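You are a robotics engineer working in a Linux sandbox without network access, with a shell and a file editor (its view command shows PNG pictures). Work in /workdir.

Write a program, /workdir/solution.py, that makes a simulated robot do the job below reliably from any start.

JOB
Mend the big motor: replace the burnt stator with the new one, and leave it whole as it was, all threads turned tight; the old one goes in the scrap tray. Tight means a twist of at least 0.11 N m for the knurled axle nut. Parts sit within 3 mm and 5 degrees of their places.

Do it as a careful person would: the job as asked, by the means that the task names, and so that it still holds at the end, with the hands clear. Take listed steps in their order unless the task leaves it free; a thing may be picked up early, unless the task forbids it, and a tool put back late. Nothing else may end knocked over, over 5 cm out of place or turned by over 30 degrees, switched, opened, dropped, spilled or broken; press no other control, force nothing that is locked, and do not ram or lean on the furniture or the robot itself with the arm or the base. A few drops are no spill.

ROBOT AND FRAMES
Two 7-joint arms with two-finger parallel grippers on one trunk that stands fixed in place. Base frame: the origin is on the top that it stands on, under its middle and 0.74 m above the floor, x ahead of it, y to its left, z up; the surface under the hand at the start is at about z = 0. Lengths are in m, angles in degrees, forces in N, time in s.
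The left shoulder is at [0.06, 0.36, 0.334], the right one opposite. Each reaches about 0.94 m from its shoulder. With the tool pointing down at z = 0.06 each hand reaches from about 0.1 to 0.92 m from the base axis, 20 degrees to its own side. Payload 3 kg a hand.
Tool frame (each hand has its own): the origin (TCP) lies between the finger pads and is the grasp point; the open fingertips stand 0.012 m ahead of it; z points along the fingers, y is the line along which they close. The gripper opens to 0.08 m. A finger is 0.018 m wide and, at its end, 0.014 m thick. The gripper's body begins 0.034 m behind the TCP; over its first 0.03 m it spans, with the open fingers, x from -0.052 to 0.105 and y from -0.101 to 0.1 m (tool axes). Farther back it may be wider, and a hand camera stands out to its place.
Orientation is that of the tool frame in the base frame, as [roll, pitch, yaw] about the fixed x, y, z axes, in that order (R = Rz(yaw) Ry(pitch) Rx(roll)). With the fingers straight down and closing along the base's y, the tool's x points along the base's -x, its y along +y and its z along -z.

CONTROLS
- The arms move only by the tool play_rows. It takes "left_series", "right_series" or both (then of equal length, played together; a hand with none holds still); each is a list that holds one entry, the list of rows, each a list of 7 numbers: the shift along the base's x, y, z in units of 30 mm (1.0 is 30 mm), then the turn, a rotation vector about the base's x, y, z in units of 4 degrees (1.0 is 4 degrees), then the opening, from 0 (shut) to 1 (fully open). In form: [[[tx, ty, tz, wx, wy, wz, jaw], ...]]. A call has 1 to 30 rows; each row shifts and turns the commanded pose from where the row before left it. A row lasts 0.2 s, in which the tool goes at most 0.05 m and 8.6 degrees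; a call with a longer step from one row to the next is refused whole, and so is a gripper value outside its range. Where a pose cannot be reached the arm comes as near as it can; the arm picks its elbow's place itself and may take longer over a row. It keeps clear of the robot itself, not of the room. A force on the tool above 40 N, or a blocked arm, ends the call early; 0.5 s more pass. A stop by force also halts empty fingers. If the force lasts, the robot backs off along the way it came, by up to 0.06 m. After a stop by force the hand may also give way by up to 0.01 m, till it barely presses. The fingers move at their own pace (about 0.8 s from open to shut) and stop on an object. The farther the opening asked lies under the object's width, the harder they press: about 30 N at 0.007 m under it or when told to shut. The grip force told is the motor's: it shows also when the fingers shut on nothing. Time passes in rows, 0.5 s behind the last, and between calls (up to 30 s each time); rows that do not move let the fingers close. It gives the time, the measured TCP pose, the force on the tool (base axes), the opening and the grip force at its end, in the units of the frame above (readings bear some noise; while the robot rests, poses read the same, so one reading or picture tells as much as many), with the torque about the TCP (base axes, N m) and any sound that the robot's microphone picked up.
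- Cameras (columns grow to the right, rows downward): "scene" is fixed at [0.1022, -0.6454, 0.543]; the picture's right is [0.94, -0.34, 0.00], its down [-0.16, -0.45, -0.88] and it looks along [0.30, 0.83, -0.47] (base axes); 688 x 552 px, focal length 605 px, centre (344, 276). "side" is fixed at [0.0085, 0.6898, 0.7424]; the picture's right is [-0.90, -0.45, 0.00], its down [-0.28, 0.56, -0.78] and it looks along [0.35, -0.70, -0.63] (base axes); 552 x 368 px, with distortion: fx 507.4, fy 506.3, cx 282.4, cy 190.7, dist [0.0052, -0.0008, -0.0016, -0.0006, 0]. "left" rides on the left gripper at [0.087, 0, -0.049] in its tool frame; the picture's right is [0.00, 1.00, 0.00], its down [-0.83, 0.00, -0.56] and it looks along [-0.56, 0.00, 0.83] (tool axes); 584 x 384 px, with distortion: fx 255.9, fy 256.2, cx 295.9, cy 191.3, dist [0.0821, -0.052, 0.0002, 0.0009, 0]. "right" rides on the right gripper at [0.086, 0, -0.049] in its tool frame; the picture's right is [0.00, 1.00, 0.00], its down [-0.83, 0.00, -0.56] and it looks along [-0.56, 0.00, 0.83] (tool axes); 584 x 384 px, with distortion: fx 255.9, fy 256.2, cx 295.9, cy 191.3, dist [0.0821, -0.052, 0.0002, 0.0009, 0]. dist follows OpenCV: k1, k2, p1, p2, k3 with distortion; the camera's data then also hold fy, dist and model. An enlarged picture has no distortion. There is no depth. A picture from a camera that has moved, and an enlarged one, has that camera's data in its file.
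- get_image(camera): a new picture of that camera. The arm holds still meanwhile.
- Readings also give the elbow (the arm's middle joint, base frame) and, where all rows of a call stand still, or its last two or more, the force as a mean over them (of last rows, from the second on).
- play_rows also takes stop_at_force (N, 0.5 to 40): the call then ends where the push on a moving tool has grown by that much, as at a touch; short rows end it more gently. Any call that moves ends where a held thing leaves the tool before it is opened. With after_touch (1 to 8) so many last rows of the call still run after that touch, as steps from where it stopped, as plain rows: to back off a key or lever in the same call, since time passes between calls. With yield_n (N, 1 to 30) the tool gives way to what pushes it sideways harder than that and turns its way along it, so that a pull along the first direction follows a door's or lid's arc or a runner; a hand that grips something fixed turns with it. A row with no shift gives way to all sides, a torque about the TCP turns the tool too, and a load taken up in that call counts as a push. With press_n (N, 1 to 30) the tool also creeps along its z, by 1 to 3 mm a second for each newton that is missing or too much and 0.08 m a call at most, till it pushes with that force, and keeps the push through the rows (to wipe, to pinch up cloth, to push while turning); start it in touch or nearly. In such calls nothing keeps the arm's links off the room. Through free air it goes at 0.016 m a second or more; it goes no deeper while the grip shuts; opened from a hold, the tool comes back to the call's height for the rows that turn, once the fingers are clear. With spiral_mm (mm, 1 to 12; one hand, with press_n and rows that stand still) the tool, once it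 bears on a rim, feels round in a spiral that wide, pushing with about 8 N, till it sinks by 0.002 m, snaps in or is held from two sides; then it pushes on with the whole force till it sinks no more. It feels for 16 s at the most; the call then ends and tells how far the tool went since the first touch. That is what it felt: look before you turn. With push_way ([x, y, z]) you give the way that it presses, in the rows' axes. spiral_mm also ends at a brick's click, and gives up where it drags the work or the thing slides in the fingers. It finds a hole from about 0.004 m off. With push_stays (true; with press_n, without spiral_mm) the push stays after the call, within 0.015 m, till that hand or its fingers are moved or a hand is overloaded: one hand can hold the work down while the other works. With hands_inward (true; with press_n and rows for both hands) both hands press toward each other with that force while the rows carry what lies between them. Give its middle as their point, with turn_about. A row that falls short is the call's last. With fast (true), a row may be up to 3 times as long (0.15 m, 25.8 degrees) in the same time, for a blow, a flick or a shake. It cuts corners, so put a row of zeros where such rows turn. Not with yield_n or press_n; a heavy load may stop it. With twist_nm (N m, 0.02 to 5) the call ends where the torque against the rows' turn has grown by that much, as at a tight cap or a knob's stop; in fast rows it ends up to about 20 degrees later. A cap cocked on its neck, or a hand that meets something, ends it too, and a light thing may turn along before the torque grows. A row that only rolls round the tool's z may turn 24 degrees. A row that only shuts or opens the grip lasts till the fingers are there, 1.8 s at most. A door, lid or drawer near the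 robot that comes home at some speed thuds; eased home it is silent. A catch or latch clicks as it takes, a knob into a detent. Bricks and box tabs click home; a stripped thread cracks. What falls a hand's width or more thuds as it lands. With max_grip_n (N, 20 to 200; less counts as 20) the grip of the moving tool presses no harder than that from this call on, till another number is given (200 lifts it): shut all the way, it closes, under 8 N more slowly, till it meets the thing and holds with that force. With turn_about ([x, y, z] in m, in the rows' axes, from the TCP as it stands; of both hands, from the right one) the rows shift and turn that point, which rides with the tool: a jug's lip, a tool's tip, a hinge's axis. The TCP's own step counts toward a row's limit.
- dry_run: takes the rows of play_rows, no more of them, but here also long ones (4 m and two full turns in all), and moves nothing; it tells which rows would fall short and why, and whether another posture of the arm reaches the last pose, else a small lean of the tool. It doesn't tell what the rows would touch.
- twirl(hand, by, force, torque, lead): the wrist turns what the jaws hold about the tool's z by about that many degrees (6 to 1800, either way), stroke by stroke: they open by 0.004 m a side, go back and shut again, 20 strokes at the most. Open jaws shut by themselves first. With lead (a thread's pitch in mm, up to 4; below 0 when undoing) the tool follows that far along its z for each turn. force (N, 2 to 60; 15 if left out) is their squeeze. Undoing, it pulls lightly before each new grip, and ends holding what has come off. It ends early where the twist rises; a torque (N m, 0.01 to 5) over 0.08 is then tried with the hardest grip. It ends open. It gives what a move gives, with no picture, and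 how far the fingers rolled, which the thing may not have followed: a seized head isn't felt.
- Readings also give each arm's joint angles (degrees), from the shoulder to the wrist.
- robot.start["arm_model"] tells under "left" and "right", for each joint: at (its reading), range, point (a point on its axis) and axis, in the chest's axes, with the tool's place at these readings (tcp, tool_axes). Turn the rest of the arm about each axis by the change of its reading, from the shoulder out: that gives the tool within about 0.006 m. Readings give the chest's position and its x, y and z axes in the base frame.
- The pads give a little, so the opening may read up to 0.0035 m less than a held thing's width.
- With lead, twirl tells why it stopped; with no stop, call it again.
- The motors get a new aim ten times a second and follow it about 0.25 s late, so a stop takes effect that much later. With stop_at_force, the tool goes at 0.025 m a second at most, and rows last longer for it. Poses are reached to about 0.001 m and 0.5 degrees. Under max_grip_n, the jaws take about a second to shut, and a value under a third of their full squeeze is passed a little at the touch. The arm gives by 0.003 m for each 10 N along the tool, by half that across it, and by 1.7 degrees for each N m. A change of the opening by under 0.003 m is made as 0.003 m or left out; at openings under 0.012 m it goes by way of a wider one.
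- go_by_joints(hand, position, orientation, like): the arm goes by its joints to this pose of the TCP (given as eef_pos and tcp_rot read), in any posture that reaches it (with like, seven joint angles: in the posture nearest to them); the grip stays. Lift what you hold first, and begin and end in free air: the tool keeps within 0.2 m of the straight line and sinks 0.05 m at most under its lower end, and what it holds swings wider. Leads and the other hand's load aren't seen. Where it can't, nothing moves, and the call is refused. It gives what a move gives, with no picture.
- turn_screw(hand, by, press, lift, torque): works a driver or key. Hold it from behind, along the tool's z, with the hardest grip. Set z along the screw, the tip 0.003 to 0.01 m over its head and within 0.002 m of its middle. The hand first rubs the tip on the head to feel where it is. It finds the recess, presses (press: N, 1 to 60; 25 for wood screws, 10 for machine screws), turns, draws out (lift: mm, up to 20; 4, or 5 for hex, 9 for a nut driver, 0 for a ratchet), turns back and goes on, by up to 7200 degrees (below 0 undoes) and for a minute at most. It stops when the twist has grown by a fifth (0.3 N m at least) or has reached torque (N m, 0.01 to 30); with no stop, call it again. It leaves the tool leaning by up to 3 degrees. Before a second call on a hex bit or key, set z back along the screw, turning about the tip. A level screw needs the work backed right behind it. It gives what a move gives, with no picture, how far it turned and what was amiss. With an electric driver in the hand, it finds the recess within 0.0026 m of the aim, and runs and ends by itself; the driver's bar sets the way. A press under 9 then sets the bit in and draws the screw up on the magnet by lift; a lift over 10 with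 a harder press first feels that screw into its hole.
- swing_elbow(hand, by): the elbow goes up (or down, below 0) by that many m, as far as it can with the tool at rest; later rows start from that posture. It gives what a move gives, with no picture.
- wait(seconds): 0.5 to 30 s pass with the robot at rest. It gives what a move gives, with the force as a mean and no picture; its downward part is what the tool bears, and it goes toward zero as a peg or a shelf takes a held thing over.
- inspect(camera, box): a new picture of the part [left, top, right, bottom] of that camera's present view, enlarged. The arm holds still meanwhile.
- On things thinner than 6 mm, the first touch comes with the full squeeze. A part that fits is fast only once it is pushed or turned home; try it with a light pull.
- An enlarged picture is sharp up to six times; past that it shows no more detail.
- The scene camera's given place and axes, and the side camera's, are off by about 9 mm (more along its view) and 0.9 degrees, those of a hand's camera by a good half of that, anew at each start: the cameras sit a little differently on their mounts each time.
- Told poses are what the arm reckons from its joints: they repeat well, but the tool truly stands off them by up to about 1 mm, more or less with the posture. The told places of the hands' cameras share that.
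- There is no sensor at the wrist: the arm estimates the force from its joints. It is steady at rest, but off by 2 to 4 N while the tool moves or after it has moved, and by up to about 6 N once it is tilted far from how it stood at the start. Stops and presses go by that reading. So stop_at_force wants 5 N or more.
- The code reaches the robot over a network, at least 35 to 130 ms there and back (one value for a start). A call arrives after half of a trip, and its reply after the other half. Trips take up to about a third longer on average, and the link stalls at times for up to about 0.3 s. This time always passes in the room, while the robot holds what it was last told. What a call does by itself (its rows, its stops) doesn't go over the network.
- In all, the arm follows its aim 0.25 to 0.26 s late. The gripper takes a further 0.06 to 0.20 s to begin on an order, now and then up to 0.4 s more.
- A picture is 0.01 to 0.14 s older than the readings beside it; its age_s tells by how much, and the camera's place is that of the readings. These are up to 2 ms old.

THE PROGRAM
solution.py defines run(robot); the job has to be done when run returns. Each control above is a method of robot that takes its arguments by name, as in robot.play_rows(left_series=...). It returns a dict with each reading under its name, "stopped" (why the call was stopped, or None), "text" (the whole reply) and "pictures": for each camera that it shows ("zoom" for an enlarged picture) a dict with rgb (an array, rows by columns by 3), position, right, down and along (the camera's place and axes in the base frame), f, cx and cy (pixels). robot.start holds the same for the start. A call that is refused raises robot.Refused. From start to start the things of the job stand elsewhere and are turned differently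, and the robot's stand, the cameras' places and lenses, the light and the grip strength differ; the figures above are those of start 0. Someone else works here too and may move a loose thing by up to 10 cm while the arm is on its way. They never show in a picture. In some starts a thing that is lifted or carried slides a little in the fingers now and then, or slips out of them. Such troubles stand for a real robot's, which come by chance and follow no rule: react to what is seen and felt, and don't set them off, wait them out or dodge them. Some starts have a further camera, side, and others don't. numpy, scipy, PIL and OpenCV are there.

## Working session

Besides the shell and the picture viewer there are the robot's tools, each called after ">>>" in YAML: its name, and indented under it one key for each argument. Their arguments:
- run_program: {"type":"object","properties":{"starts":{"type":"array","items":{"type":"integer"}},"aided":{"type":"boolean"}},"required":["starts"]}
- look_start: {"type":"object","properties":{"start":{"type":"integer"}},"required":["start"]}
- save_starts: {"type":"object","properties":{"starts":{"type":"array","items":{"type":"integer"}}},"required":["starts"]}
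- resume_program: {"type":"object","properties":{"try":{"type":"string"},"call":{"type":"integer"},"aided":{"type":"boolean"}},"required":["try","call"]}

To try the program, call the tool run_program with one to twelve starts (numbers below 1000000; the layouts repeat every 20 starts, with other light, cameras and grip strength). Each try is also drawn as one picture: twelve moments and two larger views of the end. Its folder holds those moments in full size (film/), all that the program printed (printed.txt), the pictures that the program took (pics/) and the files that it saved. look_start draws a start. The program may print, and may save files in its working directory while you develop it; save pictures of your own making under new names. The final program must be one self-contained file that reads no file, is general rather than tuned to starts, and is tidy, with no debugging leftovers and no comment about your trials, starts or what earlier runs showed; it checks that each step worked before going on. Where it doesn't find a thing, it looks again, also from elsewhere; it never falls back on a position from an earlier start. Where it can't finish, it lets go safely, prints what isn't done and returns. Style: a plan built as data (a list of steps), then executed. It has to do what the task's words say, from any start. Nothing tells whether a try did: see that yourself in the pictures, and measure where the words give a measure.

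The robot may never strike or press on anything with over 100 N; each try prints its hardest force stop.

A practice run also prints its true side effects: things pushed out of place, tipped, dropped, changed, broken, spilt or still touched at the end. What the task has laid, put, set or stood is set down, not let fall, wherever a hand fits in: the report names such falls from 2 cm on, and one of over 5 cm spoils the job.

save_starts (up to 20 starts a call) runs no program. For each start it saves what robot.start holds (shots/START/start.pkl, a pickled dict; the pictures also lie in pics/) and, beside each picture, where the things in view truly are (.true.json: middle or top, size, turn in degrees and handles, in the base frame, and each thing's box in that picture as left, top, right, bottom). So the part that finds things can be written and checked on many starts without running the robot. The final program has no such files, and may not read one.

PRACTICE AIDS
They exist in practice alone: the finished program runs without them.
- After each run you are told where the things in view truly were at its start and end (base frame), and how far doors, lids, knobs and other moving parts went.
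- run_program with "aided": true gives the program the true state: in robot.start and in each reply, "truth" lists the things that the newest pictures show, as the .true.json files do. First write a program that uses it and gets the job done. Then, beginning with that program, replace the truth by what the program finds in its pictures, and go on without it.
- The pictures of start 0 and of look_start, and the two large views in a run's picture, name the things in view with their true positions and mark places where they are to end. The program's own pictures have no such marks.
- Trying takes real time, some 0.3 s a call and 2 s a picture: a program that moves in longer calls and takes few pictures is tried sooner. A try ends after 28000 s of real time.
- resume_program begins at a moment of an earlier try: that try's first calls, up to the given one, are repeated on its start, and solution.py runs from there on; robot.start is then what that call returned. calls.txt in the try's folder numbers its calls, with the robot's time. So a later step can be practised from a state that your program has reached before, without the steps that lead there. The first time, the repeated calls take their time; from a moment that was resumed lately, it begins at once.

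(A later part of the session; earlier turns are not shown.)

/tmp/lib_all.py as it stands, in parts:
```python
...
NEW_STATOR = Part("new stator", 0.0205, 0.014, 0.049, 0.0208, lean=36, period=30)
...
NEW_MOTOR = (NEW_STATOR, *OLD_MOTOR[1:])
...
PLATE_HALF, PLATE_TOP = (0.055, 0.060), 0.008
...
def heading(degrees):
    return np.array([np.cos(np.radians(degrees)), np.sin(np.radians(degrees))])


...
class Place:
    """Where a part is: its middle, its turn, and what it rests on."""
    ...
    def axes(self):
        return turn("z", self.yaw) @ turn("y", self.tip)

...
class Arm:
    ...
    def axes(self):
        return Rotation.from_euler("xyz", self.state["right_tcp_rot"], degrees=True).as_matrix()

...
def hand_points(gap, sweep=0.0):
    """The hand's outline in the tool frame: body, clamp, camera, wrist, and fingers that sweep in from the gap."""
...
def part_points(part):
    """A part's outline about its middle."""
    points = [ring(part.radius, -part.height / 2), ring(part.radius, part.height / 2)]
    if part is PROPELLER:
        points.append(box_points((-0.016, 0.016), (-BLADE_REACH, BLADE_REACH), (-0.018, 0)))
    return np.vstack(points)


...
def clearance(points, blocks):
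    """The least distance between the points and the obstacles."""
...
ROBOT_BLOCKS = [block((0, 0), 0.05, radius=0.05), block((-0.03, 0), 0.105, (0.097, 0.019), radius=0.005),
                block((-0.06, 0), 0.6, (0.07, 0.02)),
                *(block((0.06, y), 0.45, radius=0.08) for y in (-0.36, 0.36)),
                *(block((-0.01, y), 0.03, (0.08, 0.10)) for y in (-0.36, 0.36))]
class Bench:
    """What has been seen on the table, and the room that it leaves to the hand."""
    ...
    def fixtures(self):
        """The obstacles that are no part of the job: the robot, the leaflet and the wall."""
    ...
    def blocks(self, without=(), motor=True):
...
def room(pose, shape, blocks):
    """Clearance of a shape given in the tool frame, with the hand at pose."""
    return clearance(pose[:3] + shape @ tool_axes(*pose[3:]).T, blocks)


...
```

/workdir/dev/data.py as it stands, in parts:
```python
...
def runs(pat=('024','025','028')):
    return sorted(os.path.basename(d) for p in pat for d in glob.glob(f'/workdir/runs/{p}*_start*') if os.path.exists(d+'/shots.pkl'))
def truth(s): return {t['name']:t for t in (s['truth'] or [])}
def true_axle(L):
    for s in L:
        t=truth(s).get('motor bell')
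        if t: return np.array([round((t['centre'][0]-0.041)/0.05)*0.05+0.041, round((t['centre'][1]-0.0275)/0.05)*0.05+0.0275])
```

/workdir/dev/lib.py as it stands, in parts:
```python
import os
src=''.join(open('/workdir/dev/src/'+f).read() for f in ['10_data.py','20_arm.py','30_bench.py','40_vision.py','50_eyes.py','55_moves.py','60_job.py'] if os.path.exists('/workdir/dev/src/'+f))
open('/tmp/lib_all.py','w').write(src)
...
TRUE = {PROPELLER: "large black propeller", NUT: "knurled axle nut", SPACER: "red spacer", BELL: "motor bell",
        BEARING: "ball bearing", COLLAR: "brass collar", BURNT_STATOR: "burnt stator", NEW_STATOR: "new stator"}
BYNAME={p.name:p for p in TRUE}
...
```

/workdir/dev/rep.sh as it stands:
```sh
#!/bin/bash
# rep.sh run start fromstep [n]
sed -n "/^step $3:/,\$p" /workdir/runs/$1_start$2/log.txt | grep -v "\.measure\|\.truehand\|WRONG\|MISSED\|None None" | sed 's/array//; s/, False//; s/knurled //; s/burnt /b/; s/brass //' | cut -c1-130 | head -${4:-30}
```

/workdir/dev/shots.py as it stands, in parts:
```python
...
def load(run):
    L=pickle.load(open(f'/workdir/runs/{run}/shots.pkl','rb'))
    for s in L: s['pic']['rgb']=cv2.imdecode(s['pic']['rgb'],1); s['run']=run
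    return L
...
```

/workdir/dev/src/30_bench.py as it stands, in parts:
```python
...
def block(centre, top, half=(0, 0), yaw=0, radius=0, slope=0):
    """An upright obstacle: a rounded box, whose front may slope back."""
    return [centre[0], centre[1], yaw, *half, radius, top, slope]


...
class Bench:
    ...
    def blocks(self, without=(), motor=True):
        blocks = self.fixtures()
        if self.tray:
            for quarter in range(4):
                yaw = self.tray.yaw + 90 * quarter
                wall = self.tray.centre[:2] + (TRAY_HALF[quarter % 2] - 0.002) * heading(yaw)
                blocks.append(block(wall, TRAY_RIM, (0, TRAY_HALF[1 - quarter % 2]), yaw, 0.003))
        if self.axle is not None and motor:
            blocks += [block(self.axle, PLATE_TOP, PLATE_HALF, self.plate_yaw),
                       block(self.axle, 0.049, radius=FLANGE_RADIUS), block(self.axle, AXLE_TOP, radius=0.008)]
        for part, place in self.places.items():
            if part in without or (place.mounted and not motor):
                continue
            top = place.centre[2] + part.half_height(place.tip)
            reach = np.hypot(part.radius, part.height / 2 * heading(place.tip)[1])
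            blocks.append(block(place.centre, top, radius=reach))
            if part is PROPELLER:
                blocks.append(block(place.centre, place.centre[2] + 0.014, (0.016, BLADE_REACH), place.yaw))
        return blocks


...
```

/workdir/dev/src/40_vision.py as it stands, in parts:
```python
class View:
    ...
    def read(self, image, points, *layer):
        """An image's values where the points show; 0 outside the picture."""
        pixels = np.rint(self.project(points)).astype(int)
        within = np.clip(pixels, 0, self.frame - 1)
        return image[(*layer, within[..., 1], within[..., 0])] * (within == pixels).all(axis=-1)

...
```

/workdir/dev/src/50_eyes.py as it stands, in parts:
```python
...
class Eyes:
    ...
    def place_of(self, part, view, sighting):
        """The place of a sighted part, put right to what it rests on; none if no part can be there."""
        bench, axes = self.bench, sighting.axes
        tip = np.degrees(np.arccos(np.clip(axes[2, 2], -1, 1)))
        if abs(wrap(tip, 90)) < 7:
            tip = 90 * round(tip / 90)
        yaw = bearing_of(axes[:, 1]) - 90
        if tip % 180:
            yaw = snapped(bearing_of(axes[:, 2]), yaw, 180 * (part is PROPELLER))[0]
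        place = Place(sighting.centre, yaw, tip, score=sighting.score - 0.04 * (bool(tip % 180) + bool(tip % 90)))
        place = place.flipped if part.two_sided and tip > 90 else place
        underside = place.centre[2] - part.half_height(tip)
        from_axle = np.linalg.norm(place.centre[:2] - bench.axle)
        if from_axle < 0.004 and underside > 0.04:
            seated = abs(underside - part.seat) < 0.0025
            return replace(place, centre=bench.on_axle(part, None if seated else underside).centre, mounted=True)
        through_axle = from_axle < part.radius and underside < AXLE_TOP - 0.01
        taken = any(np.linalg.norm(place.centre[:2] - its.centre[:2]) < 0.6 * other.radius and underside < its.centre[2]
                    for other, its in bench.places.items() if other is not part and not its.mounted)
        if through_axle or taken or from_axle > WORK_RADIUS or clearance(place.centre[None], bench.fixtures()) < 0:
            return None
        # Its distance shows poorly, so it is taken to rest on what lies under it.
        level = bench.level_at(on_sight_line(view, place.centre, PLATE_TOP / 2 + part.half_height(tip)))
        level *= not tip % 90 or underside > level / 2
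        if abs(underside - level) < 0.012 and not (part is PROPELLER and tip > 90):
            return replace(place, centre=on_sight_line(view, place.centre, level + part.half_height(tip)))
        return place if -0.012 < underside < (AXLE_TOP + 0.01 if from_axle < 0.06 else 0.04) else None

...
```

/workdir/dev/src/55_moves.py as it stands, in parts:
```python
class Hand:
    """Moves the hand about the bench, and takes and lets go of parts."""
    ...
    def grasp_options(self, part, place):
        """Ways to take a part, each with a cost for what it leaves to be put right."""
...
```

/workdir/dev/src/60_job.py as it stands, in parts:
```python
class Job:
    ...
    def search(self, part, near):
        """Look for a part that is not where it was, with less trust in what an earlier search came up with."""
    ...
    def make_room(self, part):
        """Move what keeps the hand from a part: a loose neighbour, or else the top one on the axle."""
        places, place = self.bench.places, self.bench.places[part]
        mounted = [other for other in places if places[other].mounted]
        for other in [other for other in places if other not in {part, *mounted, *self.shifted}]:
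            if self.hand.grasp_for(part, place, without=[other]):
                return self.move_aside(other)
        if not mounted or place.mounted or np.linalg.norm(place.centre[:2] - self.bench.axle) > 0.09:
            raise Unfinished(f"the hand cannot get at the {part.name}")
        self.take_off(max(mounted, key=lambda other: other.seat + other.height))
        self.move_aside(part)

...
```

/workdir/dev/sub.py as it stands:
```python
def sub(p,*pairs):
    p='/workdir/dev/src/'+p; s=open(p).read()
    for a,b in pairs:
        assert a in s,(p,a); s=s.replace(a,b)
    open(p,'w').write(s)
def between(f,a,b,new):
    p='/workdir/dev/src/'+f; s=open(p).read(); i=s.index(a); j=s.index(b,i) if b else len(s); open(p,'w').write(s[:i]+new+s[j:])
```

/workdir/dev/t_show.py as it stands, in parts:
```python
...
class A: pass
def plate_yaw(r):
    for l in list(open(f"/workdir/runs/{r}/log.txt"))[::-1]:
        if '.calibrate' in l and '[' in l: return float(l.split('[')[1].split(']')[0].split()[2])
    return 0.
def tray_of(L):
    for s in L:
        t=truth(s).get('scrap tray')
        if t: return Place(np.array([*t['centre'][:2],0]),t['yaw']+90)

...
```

>>> run_program:
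  starts: [61,62,63,64,66,67,68,41,42]
  aided: true

```text
start 61: the program ran to its end; ended at 872 s after 760 calls; force stops 0; side effects: none; picture: runs/036_start61/film.png
truly, at the start (base frame, m): new stator middle [0.31, -0.095, 0.007], turned 17.0 degrees; motor bell middle [0.291, 0.078, 0.07], turned -90.0 degrees; large black propeller middle [0.291, 0.077, 0.108], turned -90.0 degrees; lift scrap top [0.173, -0.12, 0.004], turned -106.0 degrees; motor leaflet middle [0.59, -0.021, 0.133], turned -95.0 degrees
truly, at the end (base frame, m): new stator middle [0.31, -0.095, 0.007], turned 17.0 degrees; brass collar middle [0.238, 0.179, 0.004], turned -100.0 degrees; ball bearing middle [0.149, 0.109, 0.004], turned -100.0 degrees; motor bell middle [0.269, -0.028, 0.02], turned -90.0 degrees; red spacer middle [0.192, 0.137, 0.007], turned -82.0 degrees; knurled axle nut middle [0.263, 0.031, 0.014], turned 75.0 degrees; large black propeller middle [0.377, 0.175, 0.024], turned -80.0 degrees; burnt stator middle [0.407, -0.073, 0.007], turned -60.0 degrees; lift scrap top [0.173, -0.12, 0.004], turned -106.0 degrees; motor leaflet middle [0.59, -0.021, 0.133], turned -95.0 degrees; scrap tray middle [0.173, -0.12, 0.014], turned -106.0 degrees
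7 knurled nut: DROP (array([-0.027, -0.047,  0.014]), 0)
7 bell: DROP (array([-0.021, -0.106,  0.02 ]), 0)
7 stopped: the hand cannot get at the knurled nut
calls 760, pictures 103, real 852 s, cpu 311 s

start 62: the program ran to its end; ended at 502 s after 263 calls; force stops 0; side effects: none; picture: runs/036_start62/film.png
truly, at the start (base frame, m): new stator middle [0.273, 0.089, 0.007], turned -86.0 degrees; motor bell middle [0.291, 0.228, 0.07], turned -90.0 degrees; large black propeller middle [0.291, 0.227, 0.108], turned -90.0 degrees; lift scrap top [0.368, 0.02, 0.004], turned -90.0 degrees; motor leaflet middle [0.491, 0.321, 0.133], turned -99.0 degrees; scrap tray middle [0.368, 0.02, 0.014], turned -90.0 degrees
truly, at the end (base frame, m): new stator middle [0.273, 0.089, 0.007], turned -86.0 degrees; brass collar middle [0.373, 0.237, 0.01], turned -104.0 degrees; ball bearing middle [0.26, 0.01, 0.004], turned -60.0 degrees; motor bell middle [0.496, 0.016, 0.02], turned -100.0 degrees; red spacer middle [0.304, 0.154, 0.007], turned -94.0 degrees; knurled axle nut middle [0.291, 0.329, 0.006], turned -135.0 degrees; large black propeller middle [0.149, 0.124, 0.024], turned -100.0 degrees; burnt stator middle [0.337, 0.382, 0.007], turned -89.0 degrees; lift scrap top [0.368, 0.02, 0.004], turned -90.0 degrees; motor leaflet middle [0.491, 0.321, 0.133], turned -99.0 degrees; scrap tray middle [0.368, 0.02, 0.014], turned -90.0 degrees
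8 red spacer: DROP (array([ 0.013, -0.075,  0.007]), 0)
11 brass collar: DROP (array([0.082, 0.008, 0.01 ]), 90)
11 stopped: the hand cannot get at the brass collar
calls 263, pictures 48, real 318 s, cpu 53 s

start 63: the program ran to its end; ended at 1092 s after 579 calls; force stops 0; side effects: none; picture: runs/036_start63/film.png
truly, at the start (base frame, m): new stator middle [0.183, -0.047, 0.007], turned -156.0 degrees; motor bell middle [0.241, 0.128, 0.07], turned -90.0 degrees; large black propeller middle [0.241, 0.127, 0.108], turned -90.0 degrees; lift scrap top [0.17, -0.157, 0.004], turned -78.0 degrees; motor leaflet middle [0.539, 0.212, 0.133], turned -96.0 degrees
truly, at the end (base frame, m): new stator middle [0.241, 0.127, 0.056], turned 120.0 degrees; brass collar middle [0.241, 0.127, 0.067], turned -103.0 degrees; ball bearing middle [0.241, 0.127, 0.076], turned -95.0 degrees; motor bell middle [0.242, 0.127, 0.07], turned -61.0 degrees; large black propeller middle [0.242, 0.127, 0.108], turned -90.0 degrees; burnt stator middle [0.172, -0.157, 0.011], turned -146.0 degrees; lift scrap top [0.17, -0.157, 0.004], turned -78.0 degrees; scrap tray middle [0.17, -0.157, 0.014], turned -78.0 degrees; main board middle [0.276, -0.443, 0.019], turned -2.0 degrees
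13 new stator: DROP (array([-0.019, -0.097,  0.012]), 14)
16 bell: DROP (array([ 0.033, -0.164,  0.025]), 90)
calls 579, pictures 99, real 608 s, cpu 84 s

start 64: the program ran to its end; ended at 900 s after 455 calls; force stops 0; side effects: none; picture: runs/036_start64/film.png
truly, at the start (base frame, m): new stator middle [0.374, 0.044, 0.007], turned 27.0 degrees; motor bell middle [0.291, 0.178, 0.07], turned -90.0 degrees; large black propeller middle [0.291, 0.178, 0.108], turned -90.0 degrees; lift scrap top [0.19, 0.036, 0.004], turned 67.0 degrees; motor leaflet middle [0.574, 0.272, 0.133], turned -97.0 degrees
truly, at the end (base frame, m): new stator middle [0.291, 0.177, 0.056], turned 0.0 degrees; brass collar middle [0.291, 0.178, 0.067], turned -90.0 degrees; ball bearing middle [0.291, 0.178, 0.076], turned 40.0 degrees; motor bell middle [0.291, 0.177, 0.07], turned -88.0 degrees; red spacer middle [0.291, 0.177, 0.092], turned -100.0 degrees; knurled axle nut middle [0.291, 0.178, 0.105], turned -111.0 degrees; large black propeller middle [0.291, 0.177, 0.108], turned -90.0 degrees; burnt stator middle [0.19, 0.038, 0.011], turned -115.0 degrees; lift scrap top [0.19, 0.036, 0.004], turned 67.0 degrees; scrap tray middle [0.19, 0.036, 0.014], turned 67.0 degrees; motor leaflet middle [0.574, 0.272, 0.133], turned -97.0 degrees
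10 bearing: DROP (array([-0.069,  0.108,  0.004]), 180)
calls 455, pictures 82, real 436 s, cpu 37 s

start 66: the program ran to its end; ended at 525 s after 262 calls; force stops 0; side effects: none; picture: runs/036_start66/film.png
truly, at the start (base frame, m): new stator middle [0.098, -0.04, 0.007], turned -47.0 degrees; motor bell middle [0.191, 0.178, 0.07], turned -90.0 degrees; large black propeller middle [0.191, 0.178, 0.108], turned -90.0 degrees; lift scrap top [0.225, -0.014, 0.004], turned -84.0 degrees; motor leaflet middle [0.432, 0.133, 0.133], turned -81.0 degrees
truly, at the end (base frame, m): new stator middle [0.1, 0.015, 0.007], turned -47.0 degrees; brass collar middle [0.296, 0.077, 0.004], turned -160.0 degrees; ball bearing middle [0.287, 0.146, 0.004], turned -160.0 degrees; motor bell middle [0.251, 0.292, 0.02], turned -140.0 degrees; red spacer middle [0.206, 0.078, 0.007], turned -100.0 degrees; knurled axle nut middle [0.131, 0.062, 0.006], turned -174.0 degrees; large black propeller middle [0.357, -0.153, 0.024], turned -160.0 degrees; burnt stator middle [0.225, -0.014, 0.011], turned -119.0 degrees; lift scrap top [0.225, -0.014, 0.004], turned -84.0 degrees; scrap tray middle [0.225, -0.014, 0.014], turned -84.0 degrees; motor leaflet middle [0.432, 0.133, 0.133], turned -81.0 degrees
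13 new stator: the hand did not get down round it
13 stopped: the hand cannot get at the new stator
calls 262, pictures 46, real 299 s, cpu 41 s

start 67: the program ran to its end; ended at 558 s after 243 calls; force stops 0; side effects: none; picture: runs/036_start67/film.png
truly, at the start (base frame, m): new stator middle [0.246, 0.2, 0.007], turned -68.0 degrees; motor bell middle [0.291, 0.078, 0.07], turned -90.0 degrees; large black propeller middle [0.291, 0.078, 0.108], turned -90.0 degrees; lift scrap top [0.291, -0.17, 0.004], turned 78.0 degrees; motor leaflet middle [0.561, 0.057, 0.133], turned -110.0 degrees; scrap tray middle [0.291, -0.17, 0.014], turned 78.0 degrees
truly, at the end (base frame, m): new stator middle [0.246, 0.2, 0.007], turned -68.0 degrees; brass collar middle [0.17, 0.031, 0.004], turned -120.0 degrees; ball bearing middle [0.275, 0.118, 0.012], turned -90.0 degrees; motor bell middle [0.3, -0.037, 0.02], turned -80.0 degrees; red spacer middle [0.193, 0.137, 0.007], turned -80.0 degrees; knurled axle nut middle [0.191, 0.078, 0.006], turned -154.0 degrees; large black propeller middle [0.396, 0.177, 0.024], turned -80.0 degrees; burnt stator middle [0.141, 0.168, 0.007], turned -160.0 degrees; lift scrap top [0.291, -0.17, 0.004], turned 78.0 degrees; scrap tray middle [0.291, -0.17, 0.014], turned 78.0 degrees; motor leaflet middle [0.561, 0.057, 0.133], turned -110.0 degrees
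10 bearing: DROP (array([-0.016,  0.039,  0.012]), 0)
10 stopped: the hand cannot get at the bearing
calls 243, pictures 45, real 485 s, cpu 132 s

start 68: the program ran to its end; ended at 673 s after 617 calls; force stops 0; side effects: none; picture: runs/036_start68/film.png
truly, at the start (base frame, m): new stator middle [0.214, 0.053, 0.007], turned 58.0 degrees; motor bell middle [0.241, 0.228, 0.07], turned -90.0 degrees; large black propeller middle [0.241, 0.227, 0.108], turned -90.0 degrees; lift scrap top [0.188, -0.075, 0.004], turned -75.0 degrees; motor leaflet middle [0.506, 0.09, 0.133], turned -107.0 degrees
truly, at the end (base frame, m): new stator middle [0.214, 0.053, 0.007], turned 58.0 degrees; brass collar middle [0.241, 0.228, 0.067], turned -89.0 degrees; ball bearing middle [0.241, 0.228, 0.076], turned -85.0 degrees; motor bell middle [0.228, 0.093, 0.031], turned -27.0 degrees; red spacer middle [0.257, 0.128, 0.007], turned -100.0 degrees; knurled axle nut middle [0.155, 0.131, 0.006], turned -175.0 degrees; large black propeller middle [0.356, 0.288, 0.024], turned -100.0 degrees; burnt stator middle [0.241, 0.227, 0.056], turned -90.0 degrees; lift scrap top [0.188, -0.075, 0.004], turned -75.0 degrees; motor leaflet middle [0.506, 0.09, 0.133], turned -107.0 degrees
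9 bell: DROP (array([-0.012, -0.135,  0.031]), 64)
9 stopped: the bell is nowhere to be seen
calls 617, pictures 57, real 676 s, cpu 226 s

start 41: the program ran to its end; ended at 1707 s after 527 calls; force stops 0; side effects: none; picture: runs/036_start41/film.png
truly, at the start (base frame, m): new stator middle [0.31, -0.095, 0.007], turned 17.0 degrees; motor bell middle [0.291, 0.078, 0.07], turned -90.0 degrees; large black propeller middle [0.291, 0.077, 0.108], turned -90.0 degrees; lift scrap top [0.173, -0.12, 0.004], turned -106.0 degrees; motor leaflet middle [0.59, -0.021, 0.133], turned -95.0 degrees
truly, at the end (base frame, m): new stator middle [0.291, 0.077, 0.056], turned 30.0 degrees; brass collar middle [0.291, 0.078, 0.067], turned -76.0 degrees; motor bell middle [0.291, 0.078, 0.07], turned -99.0 degrees; red spacer middle [0.291, 0.078, 0.092], turned 19.0 degrees; knurled axle nut middle [0.291, 0.077, 0.105], turned -102.0 degrees; large black propeller middle [0.377, 0.175, 0.024], turned -80.0 degrees; burnt stator middle [0.171, -0.121, 0.011], turned -108.0 degrees; lift scrap top [0.173, -0.12, 0.004], turned -106.0 degrees; scrap tray middle [0.173, -0.12, 0.014], turned -106.0 degrees; motor leaflet middle [0.59, -0.021, 0.133], turned -95.0 degrees
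7 knurled nut: DROP (array([-0.089,  0.023,  0.006]), 0)
18 LIE nut
18 the nut is not tight
18 stopped: it failed three times
calls 527, pictures 84, real 803 s, cpu 39 s

start 42: the program ran to its end; ended at 1053 s after 540 calls; force stops 0; side effects: none; picture: runs/036_start42/film.png
truly, at the start (base frame, m): new stator middle [0.273, 0.089, 0.007], turned -86.0 degrees; motor bell middle [0.291, 0.228, 0.07], turned -90.0 degrees; large black propeller middle [0.291, 0.228, 0.108], turned -90.0 degrees; lift scrap top [0.368, 0.02, 0.004], turned -90.0 degrees; motor leaflet middle [0.491, 0.321, 0.133], turned -99.0 degrees; scrap tray middle [0.368, 0.02, 0.014], turned -90.0 degrees
truly, at the end (base frame, m): new stator middle [0.291, 0.227, 0.056], turned -60.0 degrees; motor bell middle [0.291, 0.228, 0.07], turned -88.0 degrees; red spacer middle [0.291, 0.227, 0.092], turned 10.0 degrees; knurled axle nut middle [0.291, 0.228, 0.105], turned 99.0 degrees; large black propeller middle [0.291, 0.228, 0.108], turned -90.0 degrees; burnt stator middle [0.369, 0.019, 0.011], turned -128.0 degrees; lift scrap top [0.368, 0.02, 0.004], turned -90.0 degrees; scrap tray middle [0.368, 0.02, 0.014], turned -90.0 degrees; motor leaflet middle [0.491, 0.321, 0.133], turned -99.0 degrees
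6 propeller: DROP (array([0.079, 0.11 , 0.02 ]), 118)
6 propeller: the hand did not get down round it
8 red spacer: DROP (array([-0.111, -0.015,  0.007]), 0)
9 bell: it slipped out of the fingers
calls 540, pictures 91, real 564 s, cpu 101 s
```

```bash
cd /workdir/dev; ./rep.sh 036 66 13; tail -22 ../runs/036_start66/trace.txt | cut -c1-250 | grep -v dry_run | sed 's/Mz=.*q=/q=/' | tail -9; ./rep.sh 036 41 18 24
```

```text
step 13: fit the new stator
  .place 239 new stator (([ 0.0976, -0.0408,  0.007 ]), 13, 0) ([0.098, -0.04, 0.007], -47.0, 0)
  new stator: the hand did not get down round it
  .place 250 new stator None ([0.1, 0.015, 0.007], -47.0, 0)
  looking for the new stator
  .place 256 new stator (([0.0997, 0.0155, 0.007 ]), 13, 0) ([0.1, 0.015, 0.007], -47.0, 0)
  .place 261 new stator (([0.0995, 0.0149, 0.007 ]), 13, 0) ([0.1, 0.015, 0.007], -47.0, 0)
stopped: the hand cannot get at the new stator
not done: fit the new stator; fit the collar; fit the bearing; fit the bell; fit the red spacer; screw on the nut and turn it tigh
 250 inspect 
 253 t= 496.9 play_rows play<move<travel<aim_camera                  p=[0.097, -0.0408, 0.3464] r=[-179.8, -35.9, -170.3] F=[1.3, -1.2, -1.4] q=[32, -33, 28, 145, 39, 95, 36]  
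 254 t= 499.6 play_rows play<move<travel<aim_camera                  p=[0.1311, 0.0179, 0.3471] r=[-179.9, -17.9, -119.9] F=[-0.5, -0.2, 0.9] q=[38, -22, 34, 133, 15, 84, 4]  
 255 inspect 
 256 inspect 
 259 t= 509.1 play_rows play<move<travel<aim_camera                  p=[0.1335, 0.0747, 0.3467] r=[-179.8, -18.0, -120.0] F=[2.3, -2.2, 0.6] q=[36, -11, 39, 123, 11, 83, 11]  
 260 t= 511.6 play_rows play<move<travel<aim_camera                  p=[0.1326, 0.0742, 0.1074] r=[-179.9, -18.0, -120.0] F=[0.4, -1.2, 1.5] q=[39, 17, 38, 136, -6, 47, 23]  
 261 inspect 
 262 t= 525.2 play_rows play<move<withdraw<attempt                   p=[0.133, 0.0742, 0.2202] r=[-180.0, -18.1, -120.0] F=[-0.7, -1.9, -0.5] q=[36, 0, 42, 133, 6, 63, 14]  
step 18: screw on the nut and turn it tight
LIE nut
  .place 362 nut (([0.2002, 0.1018, 0.006 ]), 188, 180) ([0.201, 0.101, 0.006], 75.0, 0)
  .place 375 nut (([0.115, 0.143, 0.011]), 201, 90) ([0.115, 0.143, 0.011], 111.0, 90)
  .place 380 nut (([0.1143, 0.1432, 0.011 ]), -159, 90) ([0.115, 0.143, 0.011], 111.0, 90)
  .place 393 nut (([0.114, 0.142, 0.006]), -160, 0) ([0.114, 0.141, 0.006], 134.0, 180)
  .place 398 nut (([0.1132, 0.142 , 0.006 ]), -161, 0) ([0.114, 0.141, 0.006], 134.0, 180)
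  .in_hand nut 0.68 [-0.282  0.    -0.569] [0.8 1.4 2.2]
  .in_hand nut 0.61 [-0.4756  0.     -1.2847] [1.6 1.6 3.2]
  .insert True 0.0007 [-1.5, -1.2, 0.8]
  .twirl None 1030.0 [0.2906 0.0772 0.1194]
  .twirl None 900.0 [0.2911 0.0767 0.1165]
  .twirl None 900.0 [0.291  0.0767 0.113 ]
  .twirl None 1070.0 [0.2913 0.0768 0.1121]
  .twirl None 1080.0 [0.2907 0.0773 0.1119]
  .twirl None 900.0 [0.2913 0.0771 0.1119]
  .twirl None 900.0 [0.2913 0.0767 0.1125]
  .twirl None 1080.0 [0.2915 0.077  0.1132]
  .place 430 nut (([0.2901, 0.0782, 0.105 ]), -182, 0, True) ([0.291, 0.077, 0.105], -95.0, 180)
  .place 435 nut (([0.2901, 0.0782, 0.105 ]), -182, 0, True) ([0.291, 0.077, 0.105], -95.0, 180)
  .place 445 nut (([0.2901, 0.0782, 0.105 ]), -182, 0, True) ([0.291, 0.077, 0.105], -94.0, 180)
  .place 455 nut (([0.2901, 0.0782, 0.105 ]), -183, 0, True) ([0.291, 0.077, 0.105], -94.0, 180)
  the nut is not tight
  .place 467 nut (([0.2901, 0.0782, 0.105 ]), -182, 0, True) ([0.29, 0.077, 0.105], -93.0, 180)
```

```bash
cd /workdir/dev; cat > t_room.py <<'EOF'
from t_show import *
import re
def bench_of(r):
    L=load(r); b=Bench(); b.axle=true_axle(L); b.plate_yaw=plate_yaw(r); b.tray=tray_of(L); log=open(f'/workdir/runs/{r}/log.txt').read()
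    m=re.findall(r'\.survey \S+ Place\(centre=array\(\[(.*?)\]\), yaw=(\S+?),',log)[-1]; b.leaflet=Place(np.array(m[0].split(','),float),float(m[1]))
    for name,c,yaw,tip,mo in re.findall(r'\.place \d+ (.*?) \(array\(\[(.*?)\]\), (\S+), (\S+), (\w+)\)',log): b.places[BYNAME[name]]=Place(np.array(c.split(','),float),float(yaw),float(tip),mo=='True')
    return b
if __name__=='__main__':
  for a in sys.argv[1:]:
    r,name=a.split(':'); p=[q for q in TRUE if name in q.name][0]; b=bench_of(r); arm=A(); arm.pose=np.array([0,0,0,90,0]); h=Hand(arm,b); pl=b.places[p]
    print(a,pl.centre,'axle',b.axle,'leaflet',b.leaflet.centre,b.leaflet.yaw,'dry',sum('dry_run' in l for l in open(f'/workdir/runs/{r}/trace.txt').read().split('\n')[-60:]))
    O=list(h.grasp_options(p,pl)); shape=hand_points(p.opening); B=b.blocks([p])
    R=np.array([room(o[1],shape,B) for o in O]); print(' options',len(O),'with room',(R>.002).sum())
    seen=set()
    for k in np.argsort(-R):
        if O[k][1][4] in seen: continue
        seen.add(O[k][1][4]); w=np.argmin([room(O[k][1],shape,[x]) for x in B]); print('  ',O[k][1],round(R[k],4),np.round(B[w],3)[[0,1,5,6]])
EOF
python3 t_room.py 036_start61:nut 036_start62:collar 036_start66:new 036_start67:bearing
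```

```text
036_start61:nut [ 0.3336  0.0286 -0.004 ] axle [0.291  0.0775] leaflet [ 0.494 -0.01   0.   ] -6.0 dry 12
 options 1740 with room 0
   [  0.3385   0.0237   0.0163 -45.      47.    ] 0.0007 [0.377 0.176 0.    0.038]
   [  0.3381   0.0232   0.0135 130.       0.    ] 0.0 [0.291 0.078 0.    0.008]
   [  0.337    0.028    0.0149 170.     -10.    ] 0.0 [0.291 0.078 0.    0.008]
   [  0.3336   0.0286   0.0165 -15.      36.    ] 0.0 [0.291 0.078 0.    0.008]
   [  0.3371   0.0289   0.0159 185.     -20.    ] 0.0 [0.291 0.078 0.    0.008]
   [  0.3336   0.0286   0.0159 -10.      20.    ] 0.0 [0.291 0.078 0.    0.008]
036_start62:collar [0.3717 0.2386 0.01  ] axle [0.291  0.2275] leaflet [0.394 0.334 0.   ] -8.0 dry 13
 options 720 with room 0
   [  0.3744   0.2408   0.0135 220.       0.    ] 0.0 [0.49  0.321 0.    0.265]
   [  0.3683   0.2394   0.0159 -13.      20.    ] 0.0 [0.49  0.321 0.    0.265]
   [  0.3774   0.2346   0.0165 -35.      36.    ] 0.0 [0.49  0.321 0.    0.265]
   [  0.366    0.2426   0.0149 145.     -10.    ] 0.0 [0.49  0.321 0.    0.265]
   [  0.3717   0.2386   0.0163 -35.      47.    ] 0.0 [0.49  0.321 0.    0.265]
   [  0.3717   0.2386   0.0159 145.     -20.    ] 0.0 [0.49  0.321 0.    0.265]
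036_start66:new [0.0995 0.0149 0.007 ] axle [0.191  0.1775] leaflet [0.338 0.122 0.   ] 8.0 dry 15
 options 1740 with room 0
   [ 0.1017  0.0176  0.0208 50.     47.    ] -0.0008 [-0.03   0.     0.005  0.105]
   [  0.1065   0.0143   0.0208 175.     -20.    ] -0.0015 [-0.03   0.     0.005  0.105]
   [ 0.1025  0.0212  0.0208 65.     20.    ] -0.0042 [-0.03   0.     0.005  0.105]
   [ 0.1019  0.0215  0.0208 70.     36.    ] -0.0045 [-0.03   0.     0.005  0.105]
   [  0.0995   0.0149   0.0208 235.       0.    ] -0.005 [-0.03   0.     0.005  0.105]
   [  0.0983   0.008    0.0208 260.     -10.    ] -0.005 [-0.03   0.     0.005  0.105]
036_start67:bearing [0.2752 0.1189 0.012 ] axle [0.291  0.0775] leaflet [0.47 0.09 0.  ] -20.0 dry 13
 options 1740 with room 0
   [ 0.2762  0.1228  0.0218 75.      0.    ] 0.0018 [0.291 0.078 0.    0.008]
   [  0.2719   0.1212   0.0239 145.      20.    ] 0.0015 [0.291 0.078 0.    0.008]
   [  0.2717   0.1209   0.0229 -30.     -10.    ] 0.0015 [0.291 0.078 0.026 0.049]
   [  0.2762   0.1228   0.0239 255.     -20.    ] 0.0014 [0.291 0.078 0.026 0.049]
   [  0.2762   0.115    0.0243 105.      47.    ] 0.0011 [0.291 0.078 0.008 0.111]
   [  0.2719   0.1212   0.0245 145.      36.    ] 0.0004 [0.291 0.078 0.026 0.049]
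```

```bash
cd /workdir/dev; python3 - <<'EOF'
from sub import *
sub('30_bench.py',("block(self.axle, PLATE_TOP, PLATE_HALF","block(self.axle, PLATE_TOP - 0.001, PLATE_HALF"))
sub('50_eyes.py',("        return place if -0.012 < underside <","        return place if level - 0.012 < underside <"))
EOF
cat > t_moved.py <<'EOF'
from lib import *
import sys
for r in runs(sys.argv[1].split(',')):
    L=load(r); last={}
    for s in L:
        for n,t in truth(s).items():
            c=np.array(t['centre'])
            if n in last and c[2]<.03 and abs(c[2]-last[n][0][2])<.002 and np.linalg.norm(c-last[n][0])>.015 and not any('in_hand' in q['path'] and TRUE[BYNAME[q['loc']['part']]]==n for q in L if last[n][1]<=q['n']<=s['n']):
                print(r[1:],s['n'],n,last[n][0][:2],'by',(c-last[n][0])[:2].round(3),s['path'][2:4],s['loc'].get('part'))
            last[n]=(c,s['n'])
EOF
timeout 500 python3 t_moved.py 024,025,028,029,030,031,032,033 | cut -c1-150; ./rep.sh 036 61 7 12;  timeout 550 python3 t_show.py 036_start61:$(grep -a "\.place.*nut" ../runs/036_start61/log.txt | awk '{print $2}' | sed -n '2,7p' | paste -sd,) 036_start68:$(grep -a "MISSED.*bell" ../runs/036_start68/log.txt | awk '{print $2}' | head -3 | paste -sd,) | cut -c1-170
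```

```text
step 7: unscrew the nut
  .place 121 nut (([0.2901, 0.0783, 0.105 ]), -2, 0, True) ([0.291, 0.077, 0.105], -90.0, 0)
  .twirl None -921.0 [0.2909 0.0779 0.1165]
  .twirl None -900.0 [0.2908 0.0781 0.1191]
  .twirl it has come off its thread and is still held -360.0 [0.2907 0.0776 0.1253]
  HEARD ['heard: thud'] call 137
  nut: DROP (([-0.027, -0.047,  0.014]), 0)
  looking for the nut
  .place 147 nut (([0.2618, 0.0322, 0.014 ]), 3, 0) ([0.263, 0.031, 0.014], 75.0, 0)
  .place 148 nut None ([0.263, 0.031, 0.014], 75.0, 0)
  .place 149 nut (([0.2976, 0.0915, 0.0503]), -3, 0) ([0.263, 0.031, 0.014], 75.0, 0)
  .place 154 nut (([0.2621, 0.0317, 0.014 ]), 0, 0) ([0.263, 0.031, 0.014], 75.0, 0)
start61 147 fit 0.44 tip 2 [-1.  1. -3.] true 0.42 [0.42, 0.44, 0.33, 0.23] ([0.263, 0.031, 0.014], 0)
start61 148 fit 0.36 tip 14 [ 72.  -1. -18.] true 0.48 [0.36, 0.36, 0.24, 0.26] ([0.263, 0.031, 0.014], 0)
start61 149 fit 0.33 tip 3 [35. 61. 36.] true 0.00 [0.23, 0.0, 0.0, 0.26, 0.22, 0.27, 0.33] ([0.263, 0.031, 0.014], 0)
start61 154 fit 0.41 tip 5 [-1.  1.  1.] true 0.42 [0.4, 0.41, 0.41, 0.21] ([0.263, 0.031, 0.014], 0)
start61 159 fit 0.27 tip 4 [29. 66. -3.] true 0.00 [0.18, 0.27, 0.18, 0.25] ([0.263, 0.031, 0.014], 0)
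start61 165 fit 0.45 tip 5 [-2.  1. -9.] true 0.45 [0.45, 0.45, 0.35, 0.2] ([0.263, 0.031, 0.014], 0)
start68 181 fit 0.40 tip 89 [ 1.  7. -7.] [0.4, 0.24, 0.17, 0.4] ([0.228, 0.093, 0.031], 64)
start68 186 fit 0.44 tip 94 [-0.  3. -4.] [0.44, 0.17, 0.14, 0.44] ([0.228, 0.093, 0.031], 64)
start68 210 fit 0.36 tip 91 [ 0.  8. -8.] [0.36, 0.16, 0.25, 0.34] ([0.228, 0.093, 0.031], 64)Traceback (most recent call last):
  File "/workdir/dev/t_moved.py", line 7, in <module>
    c=np.array(t['centre'])
               ~^^^^^^^^^^
KeyError: 'centre'
```

View /tmp/m.png

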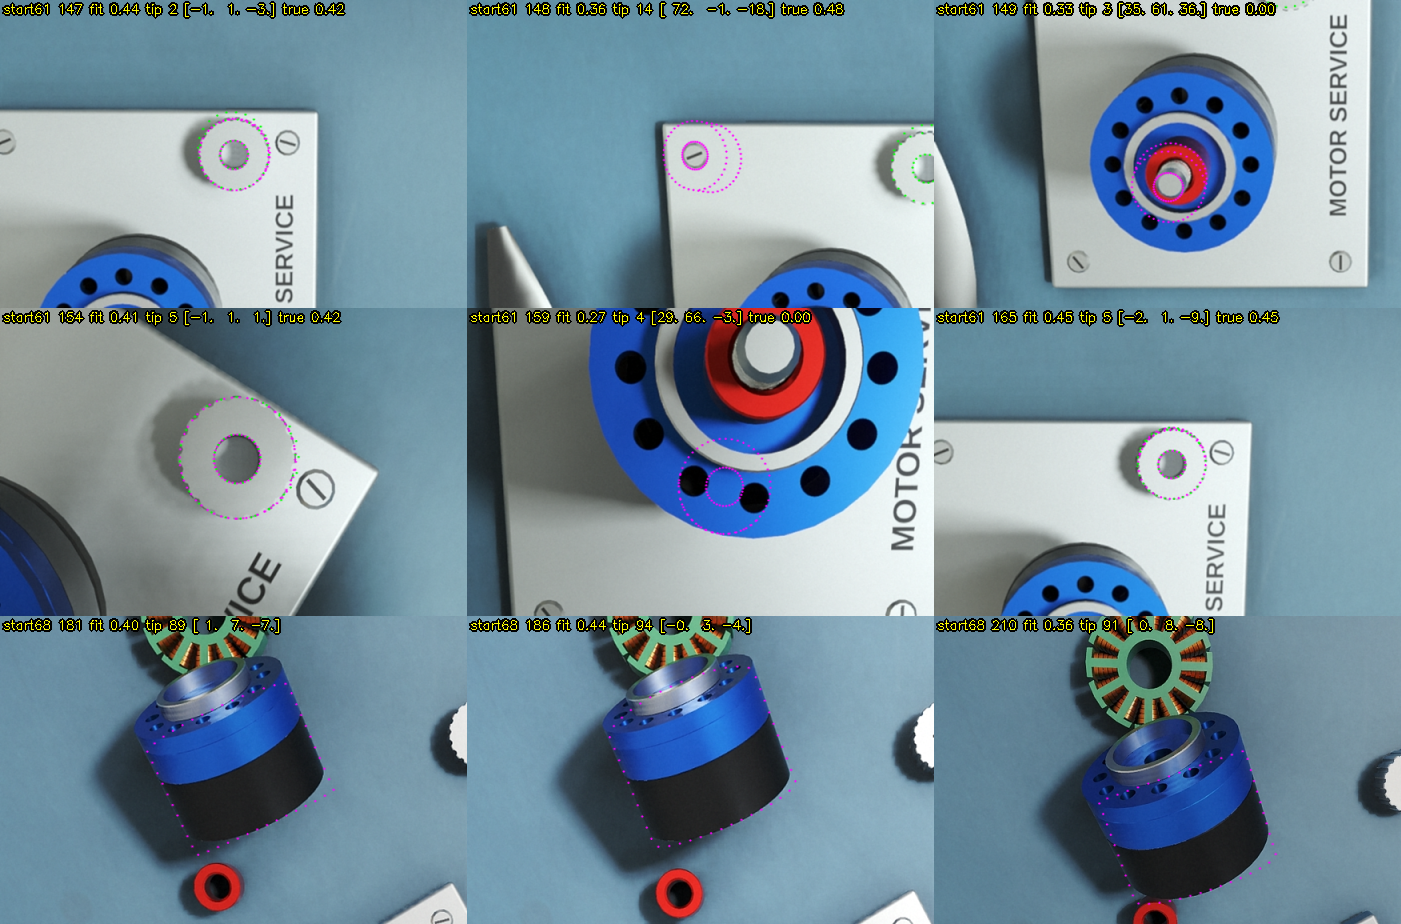

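```bash
cd /workdir/dev; sed -i "s/            c=np.array(t\['centre'\])/            if 'centre' not in t: continue\n            c=np.array(t['centre'])/" t_moved.py; timeout 500 python3 t_moved.py 024,025,028,029,030,031,032,033 | cut -c1-150; python3 - <<'EOF'
import glob,re
tot=[]
for f in glob.glob('/workdir/runs/03[0-3]_*/log.txt')+glob.glob('/workdir/runs/02[89]_*/log.txt'):
    s=0
    for l in open(f):
        if '.twirl' in l:
            s+=float(re.search(r'(-?\d+\.\d+) \[',l).group(1))
            if 'None' not in l: tot.append(round(s)); s=0
print(sorted(tot))
EOF
```

```text
25_start17 247 new stator [0.124 0.126] by [0.019 0.009] ['measure', 'look_at'] new stator
28_start22 276 motor bell [0.492 0.019] by [ 0.011 -0.062] ['measure', 'look_at'] bell
28_start22 281 motor bell [ 0.503 -0.043] by [ 0.004 -0.028] ['find', 'search'] bell
28_start27 210 brass collar [0.149 0.109] by [-0.017  0.031] ['measure', 'look_at'] brass collar
28_start27 215 brass collar [0.132 0.14 ] by [-0.009  0.016] ['find', 'search'] brass collar
28_start30 221 brass collar [0.143 0.067] by [-0.041  0.05 ] ['measure', 'look_at'] brass collar
28_start34 191 new stator [0.185 0.064] by [-0.061 -0.045] ['measure', 'look_at'] new stator
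28_start37 188 new stator [0.124 0.126] by [-0.003  0.089] ['measure', 'look_at'] new stator
29_start46 280 main board [ 0.226 -0.392] by [-0.019 -0.005] ['measure', '_m'] new stator
30_start42 465 large black propeller [0.159 0.138] by [-0.075 -0.017] ['measure', '_m'] propeller
30_start42 597 large black propeller [0.14  0.121] by [-0.093  0.   ] ['measure', '_m'] propeller
30_start45 358 large black propeller [0.156 0.131] by [-0.055 -0.076] ['measure', '_m'] propeller
30_start57 291 large black propeller [0.407 0.189] by [-0.009 -0.08 ] ['measure', '_m'] propeller
30_start57 401 large black propeller [0.409 0.127] by [ 0.    -0.046] ['measure', '_m'] propeller
33_start56 253 new stator [ 0.295 -0.088] by [ 0.054 -0.036] ['measure', '_m'] new stator
33_start57 303 brass collar [0.264 0.122] by [0.048 0.007] ['measure', '_m'] brass collar
[-2331, -2331, -2321, -2311, -2291, -2202, -2191, -2191, -2191, -2191, -2191, -2191, -2191, -2191, -2191, -2191, -2191, -2181, -2181, -2181, -2181, -2181, -2181, -2181, -2181, -2181, -2181, -2181, -2181, -2181, -2181, -2181, -2181, -2181, -2181, -2181, -521, 2129, 2129, 2133, 2134, 2134, 2134, 2134, 2139, 2139, 2140, 2142, 2142, 2142, 2143, 2144, 2149, 2149, 2155, 2155, 2156, 2158, 2159, 2163, 2164, 2169, 2169, 2169, 2173, 2252, 2287]
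```

```bash
cd /workdir/dev; cat > t_mc.py <<'EOF'
from t_room import *
import multiprocessing as mp
def bench_at(r,step):
    b=bench_of(r); b.places={}; log=open(f'/workdir/runs/{r}/log.txt').read().split(f'step {step}:')[0]
    for name,c,yaw,tip,mo in re.findall(r'\.place \d+ (.*?) \(array\(\[(.*?)\]\), (\S+), (\S+), (\w+)\)',log): b.places[BYNAME[name]]=Place(np.array(c.split(','),float),float(yaw),float(tip),mo=='True')
    return b
def roomy(h,b,p,pl,without=()):
    shape=hand_points(p.opening); B=b.blocks([p,*without]); O=sorted(h.grasp_options(p,pl),key=lambda o:o[0])
    return any(room(o[1],shape,B)>.002 for o in O[:60]+O[60::3])
def one(r):
    rng=np.random.default_rng(int(r[-2:])); out=[]
    for k in range(24):
        p=NEW_MOTOR[rng.integers(7)] if rng.random()<.65 else NEW_STATOR; b=bench_at(r,13+NEW_MOTOR.index(p)); arm=A(); arm.pose=np.array([0,0,0,90,0]); h=Hand(arm,b)
        old=b.places[p]
        while True:
            pl=replace(old,centre=old.centre+[*(rng.uniform(.04,.1)*heading(rng.uniform(0,360))),0])
            if clearance((pl.centre+part_points(p)@pl.axes.T)*[1,1,0],b.blocks([p]))>.004: break
        if roomy(h,b,p,pl): out.append(('ok',)); continue
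        fix=[q.name for q in b.places if q is not p and not b.places[q].mounted and roomy(h,b,p,pl,[q])]
        out.append(('neighbour' if fix else 'stuck',r[-2:],p.name,pl.centre[:2].round(3),(pl.centre[:2]-b.axle).round(3),round(clearance(pl.centre[None],ROBOT_BLOCKS),3),round(clearance(pl.centre[None],b.fixtures()[-1:]),3)))
    return out
with mp.Pool(2) as P: R=sum(P.map(one,runs(['033'])),[])
from collections import Counter
print(Counter(r[0] for r in R)); [print(*r[1:]) for r in R if r[0]=='stuck']
EOF
time timeout 570 python3 t_mc.py
```

```text
Counter({'ok': 232, 'stuck': 8})
50 propeller [0.365 0.178] [0.124 0.05 ] 0.275 0.067
50 brass collar [0.099 0.022] [-0.142 -0.106] 0.028 0.348
51 new stator [ 0.101 -0.009] [-0.14  -0.136] 0.029 0.263
53 propeller [0.371 0.178] [0.13  0.051] 0.28 0.056
56 propeller [0.199 0.046] [-0.092 -0.032] 0.13 0.209
56 propeller [0.183 0.057] [-0.108 -0.02 ] 0.117 0.22
56 knurled nut [0.336 0.159] [0.045 0.082] 0.261 0.042
59 propeller [0.195 0.26 ] [-0.096  0.033] 0.088 0.256
real	1m2.659s
user	1m47.995s
sys	0m2.598s
```

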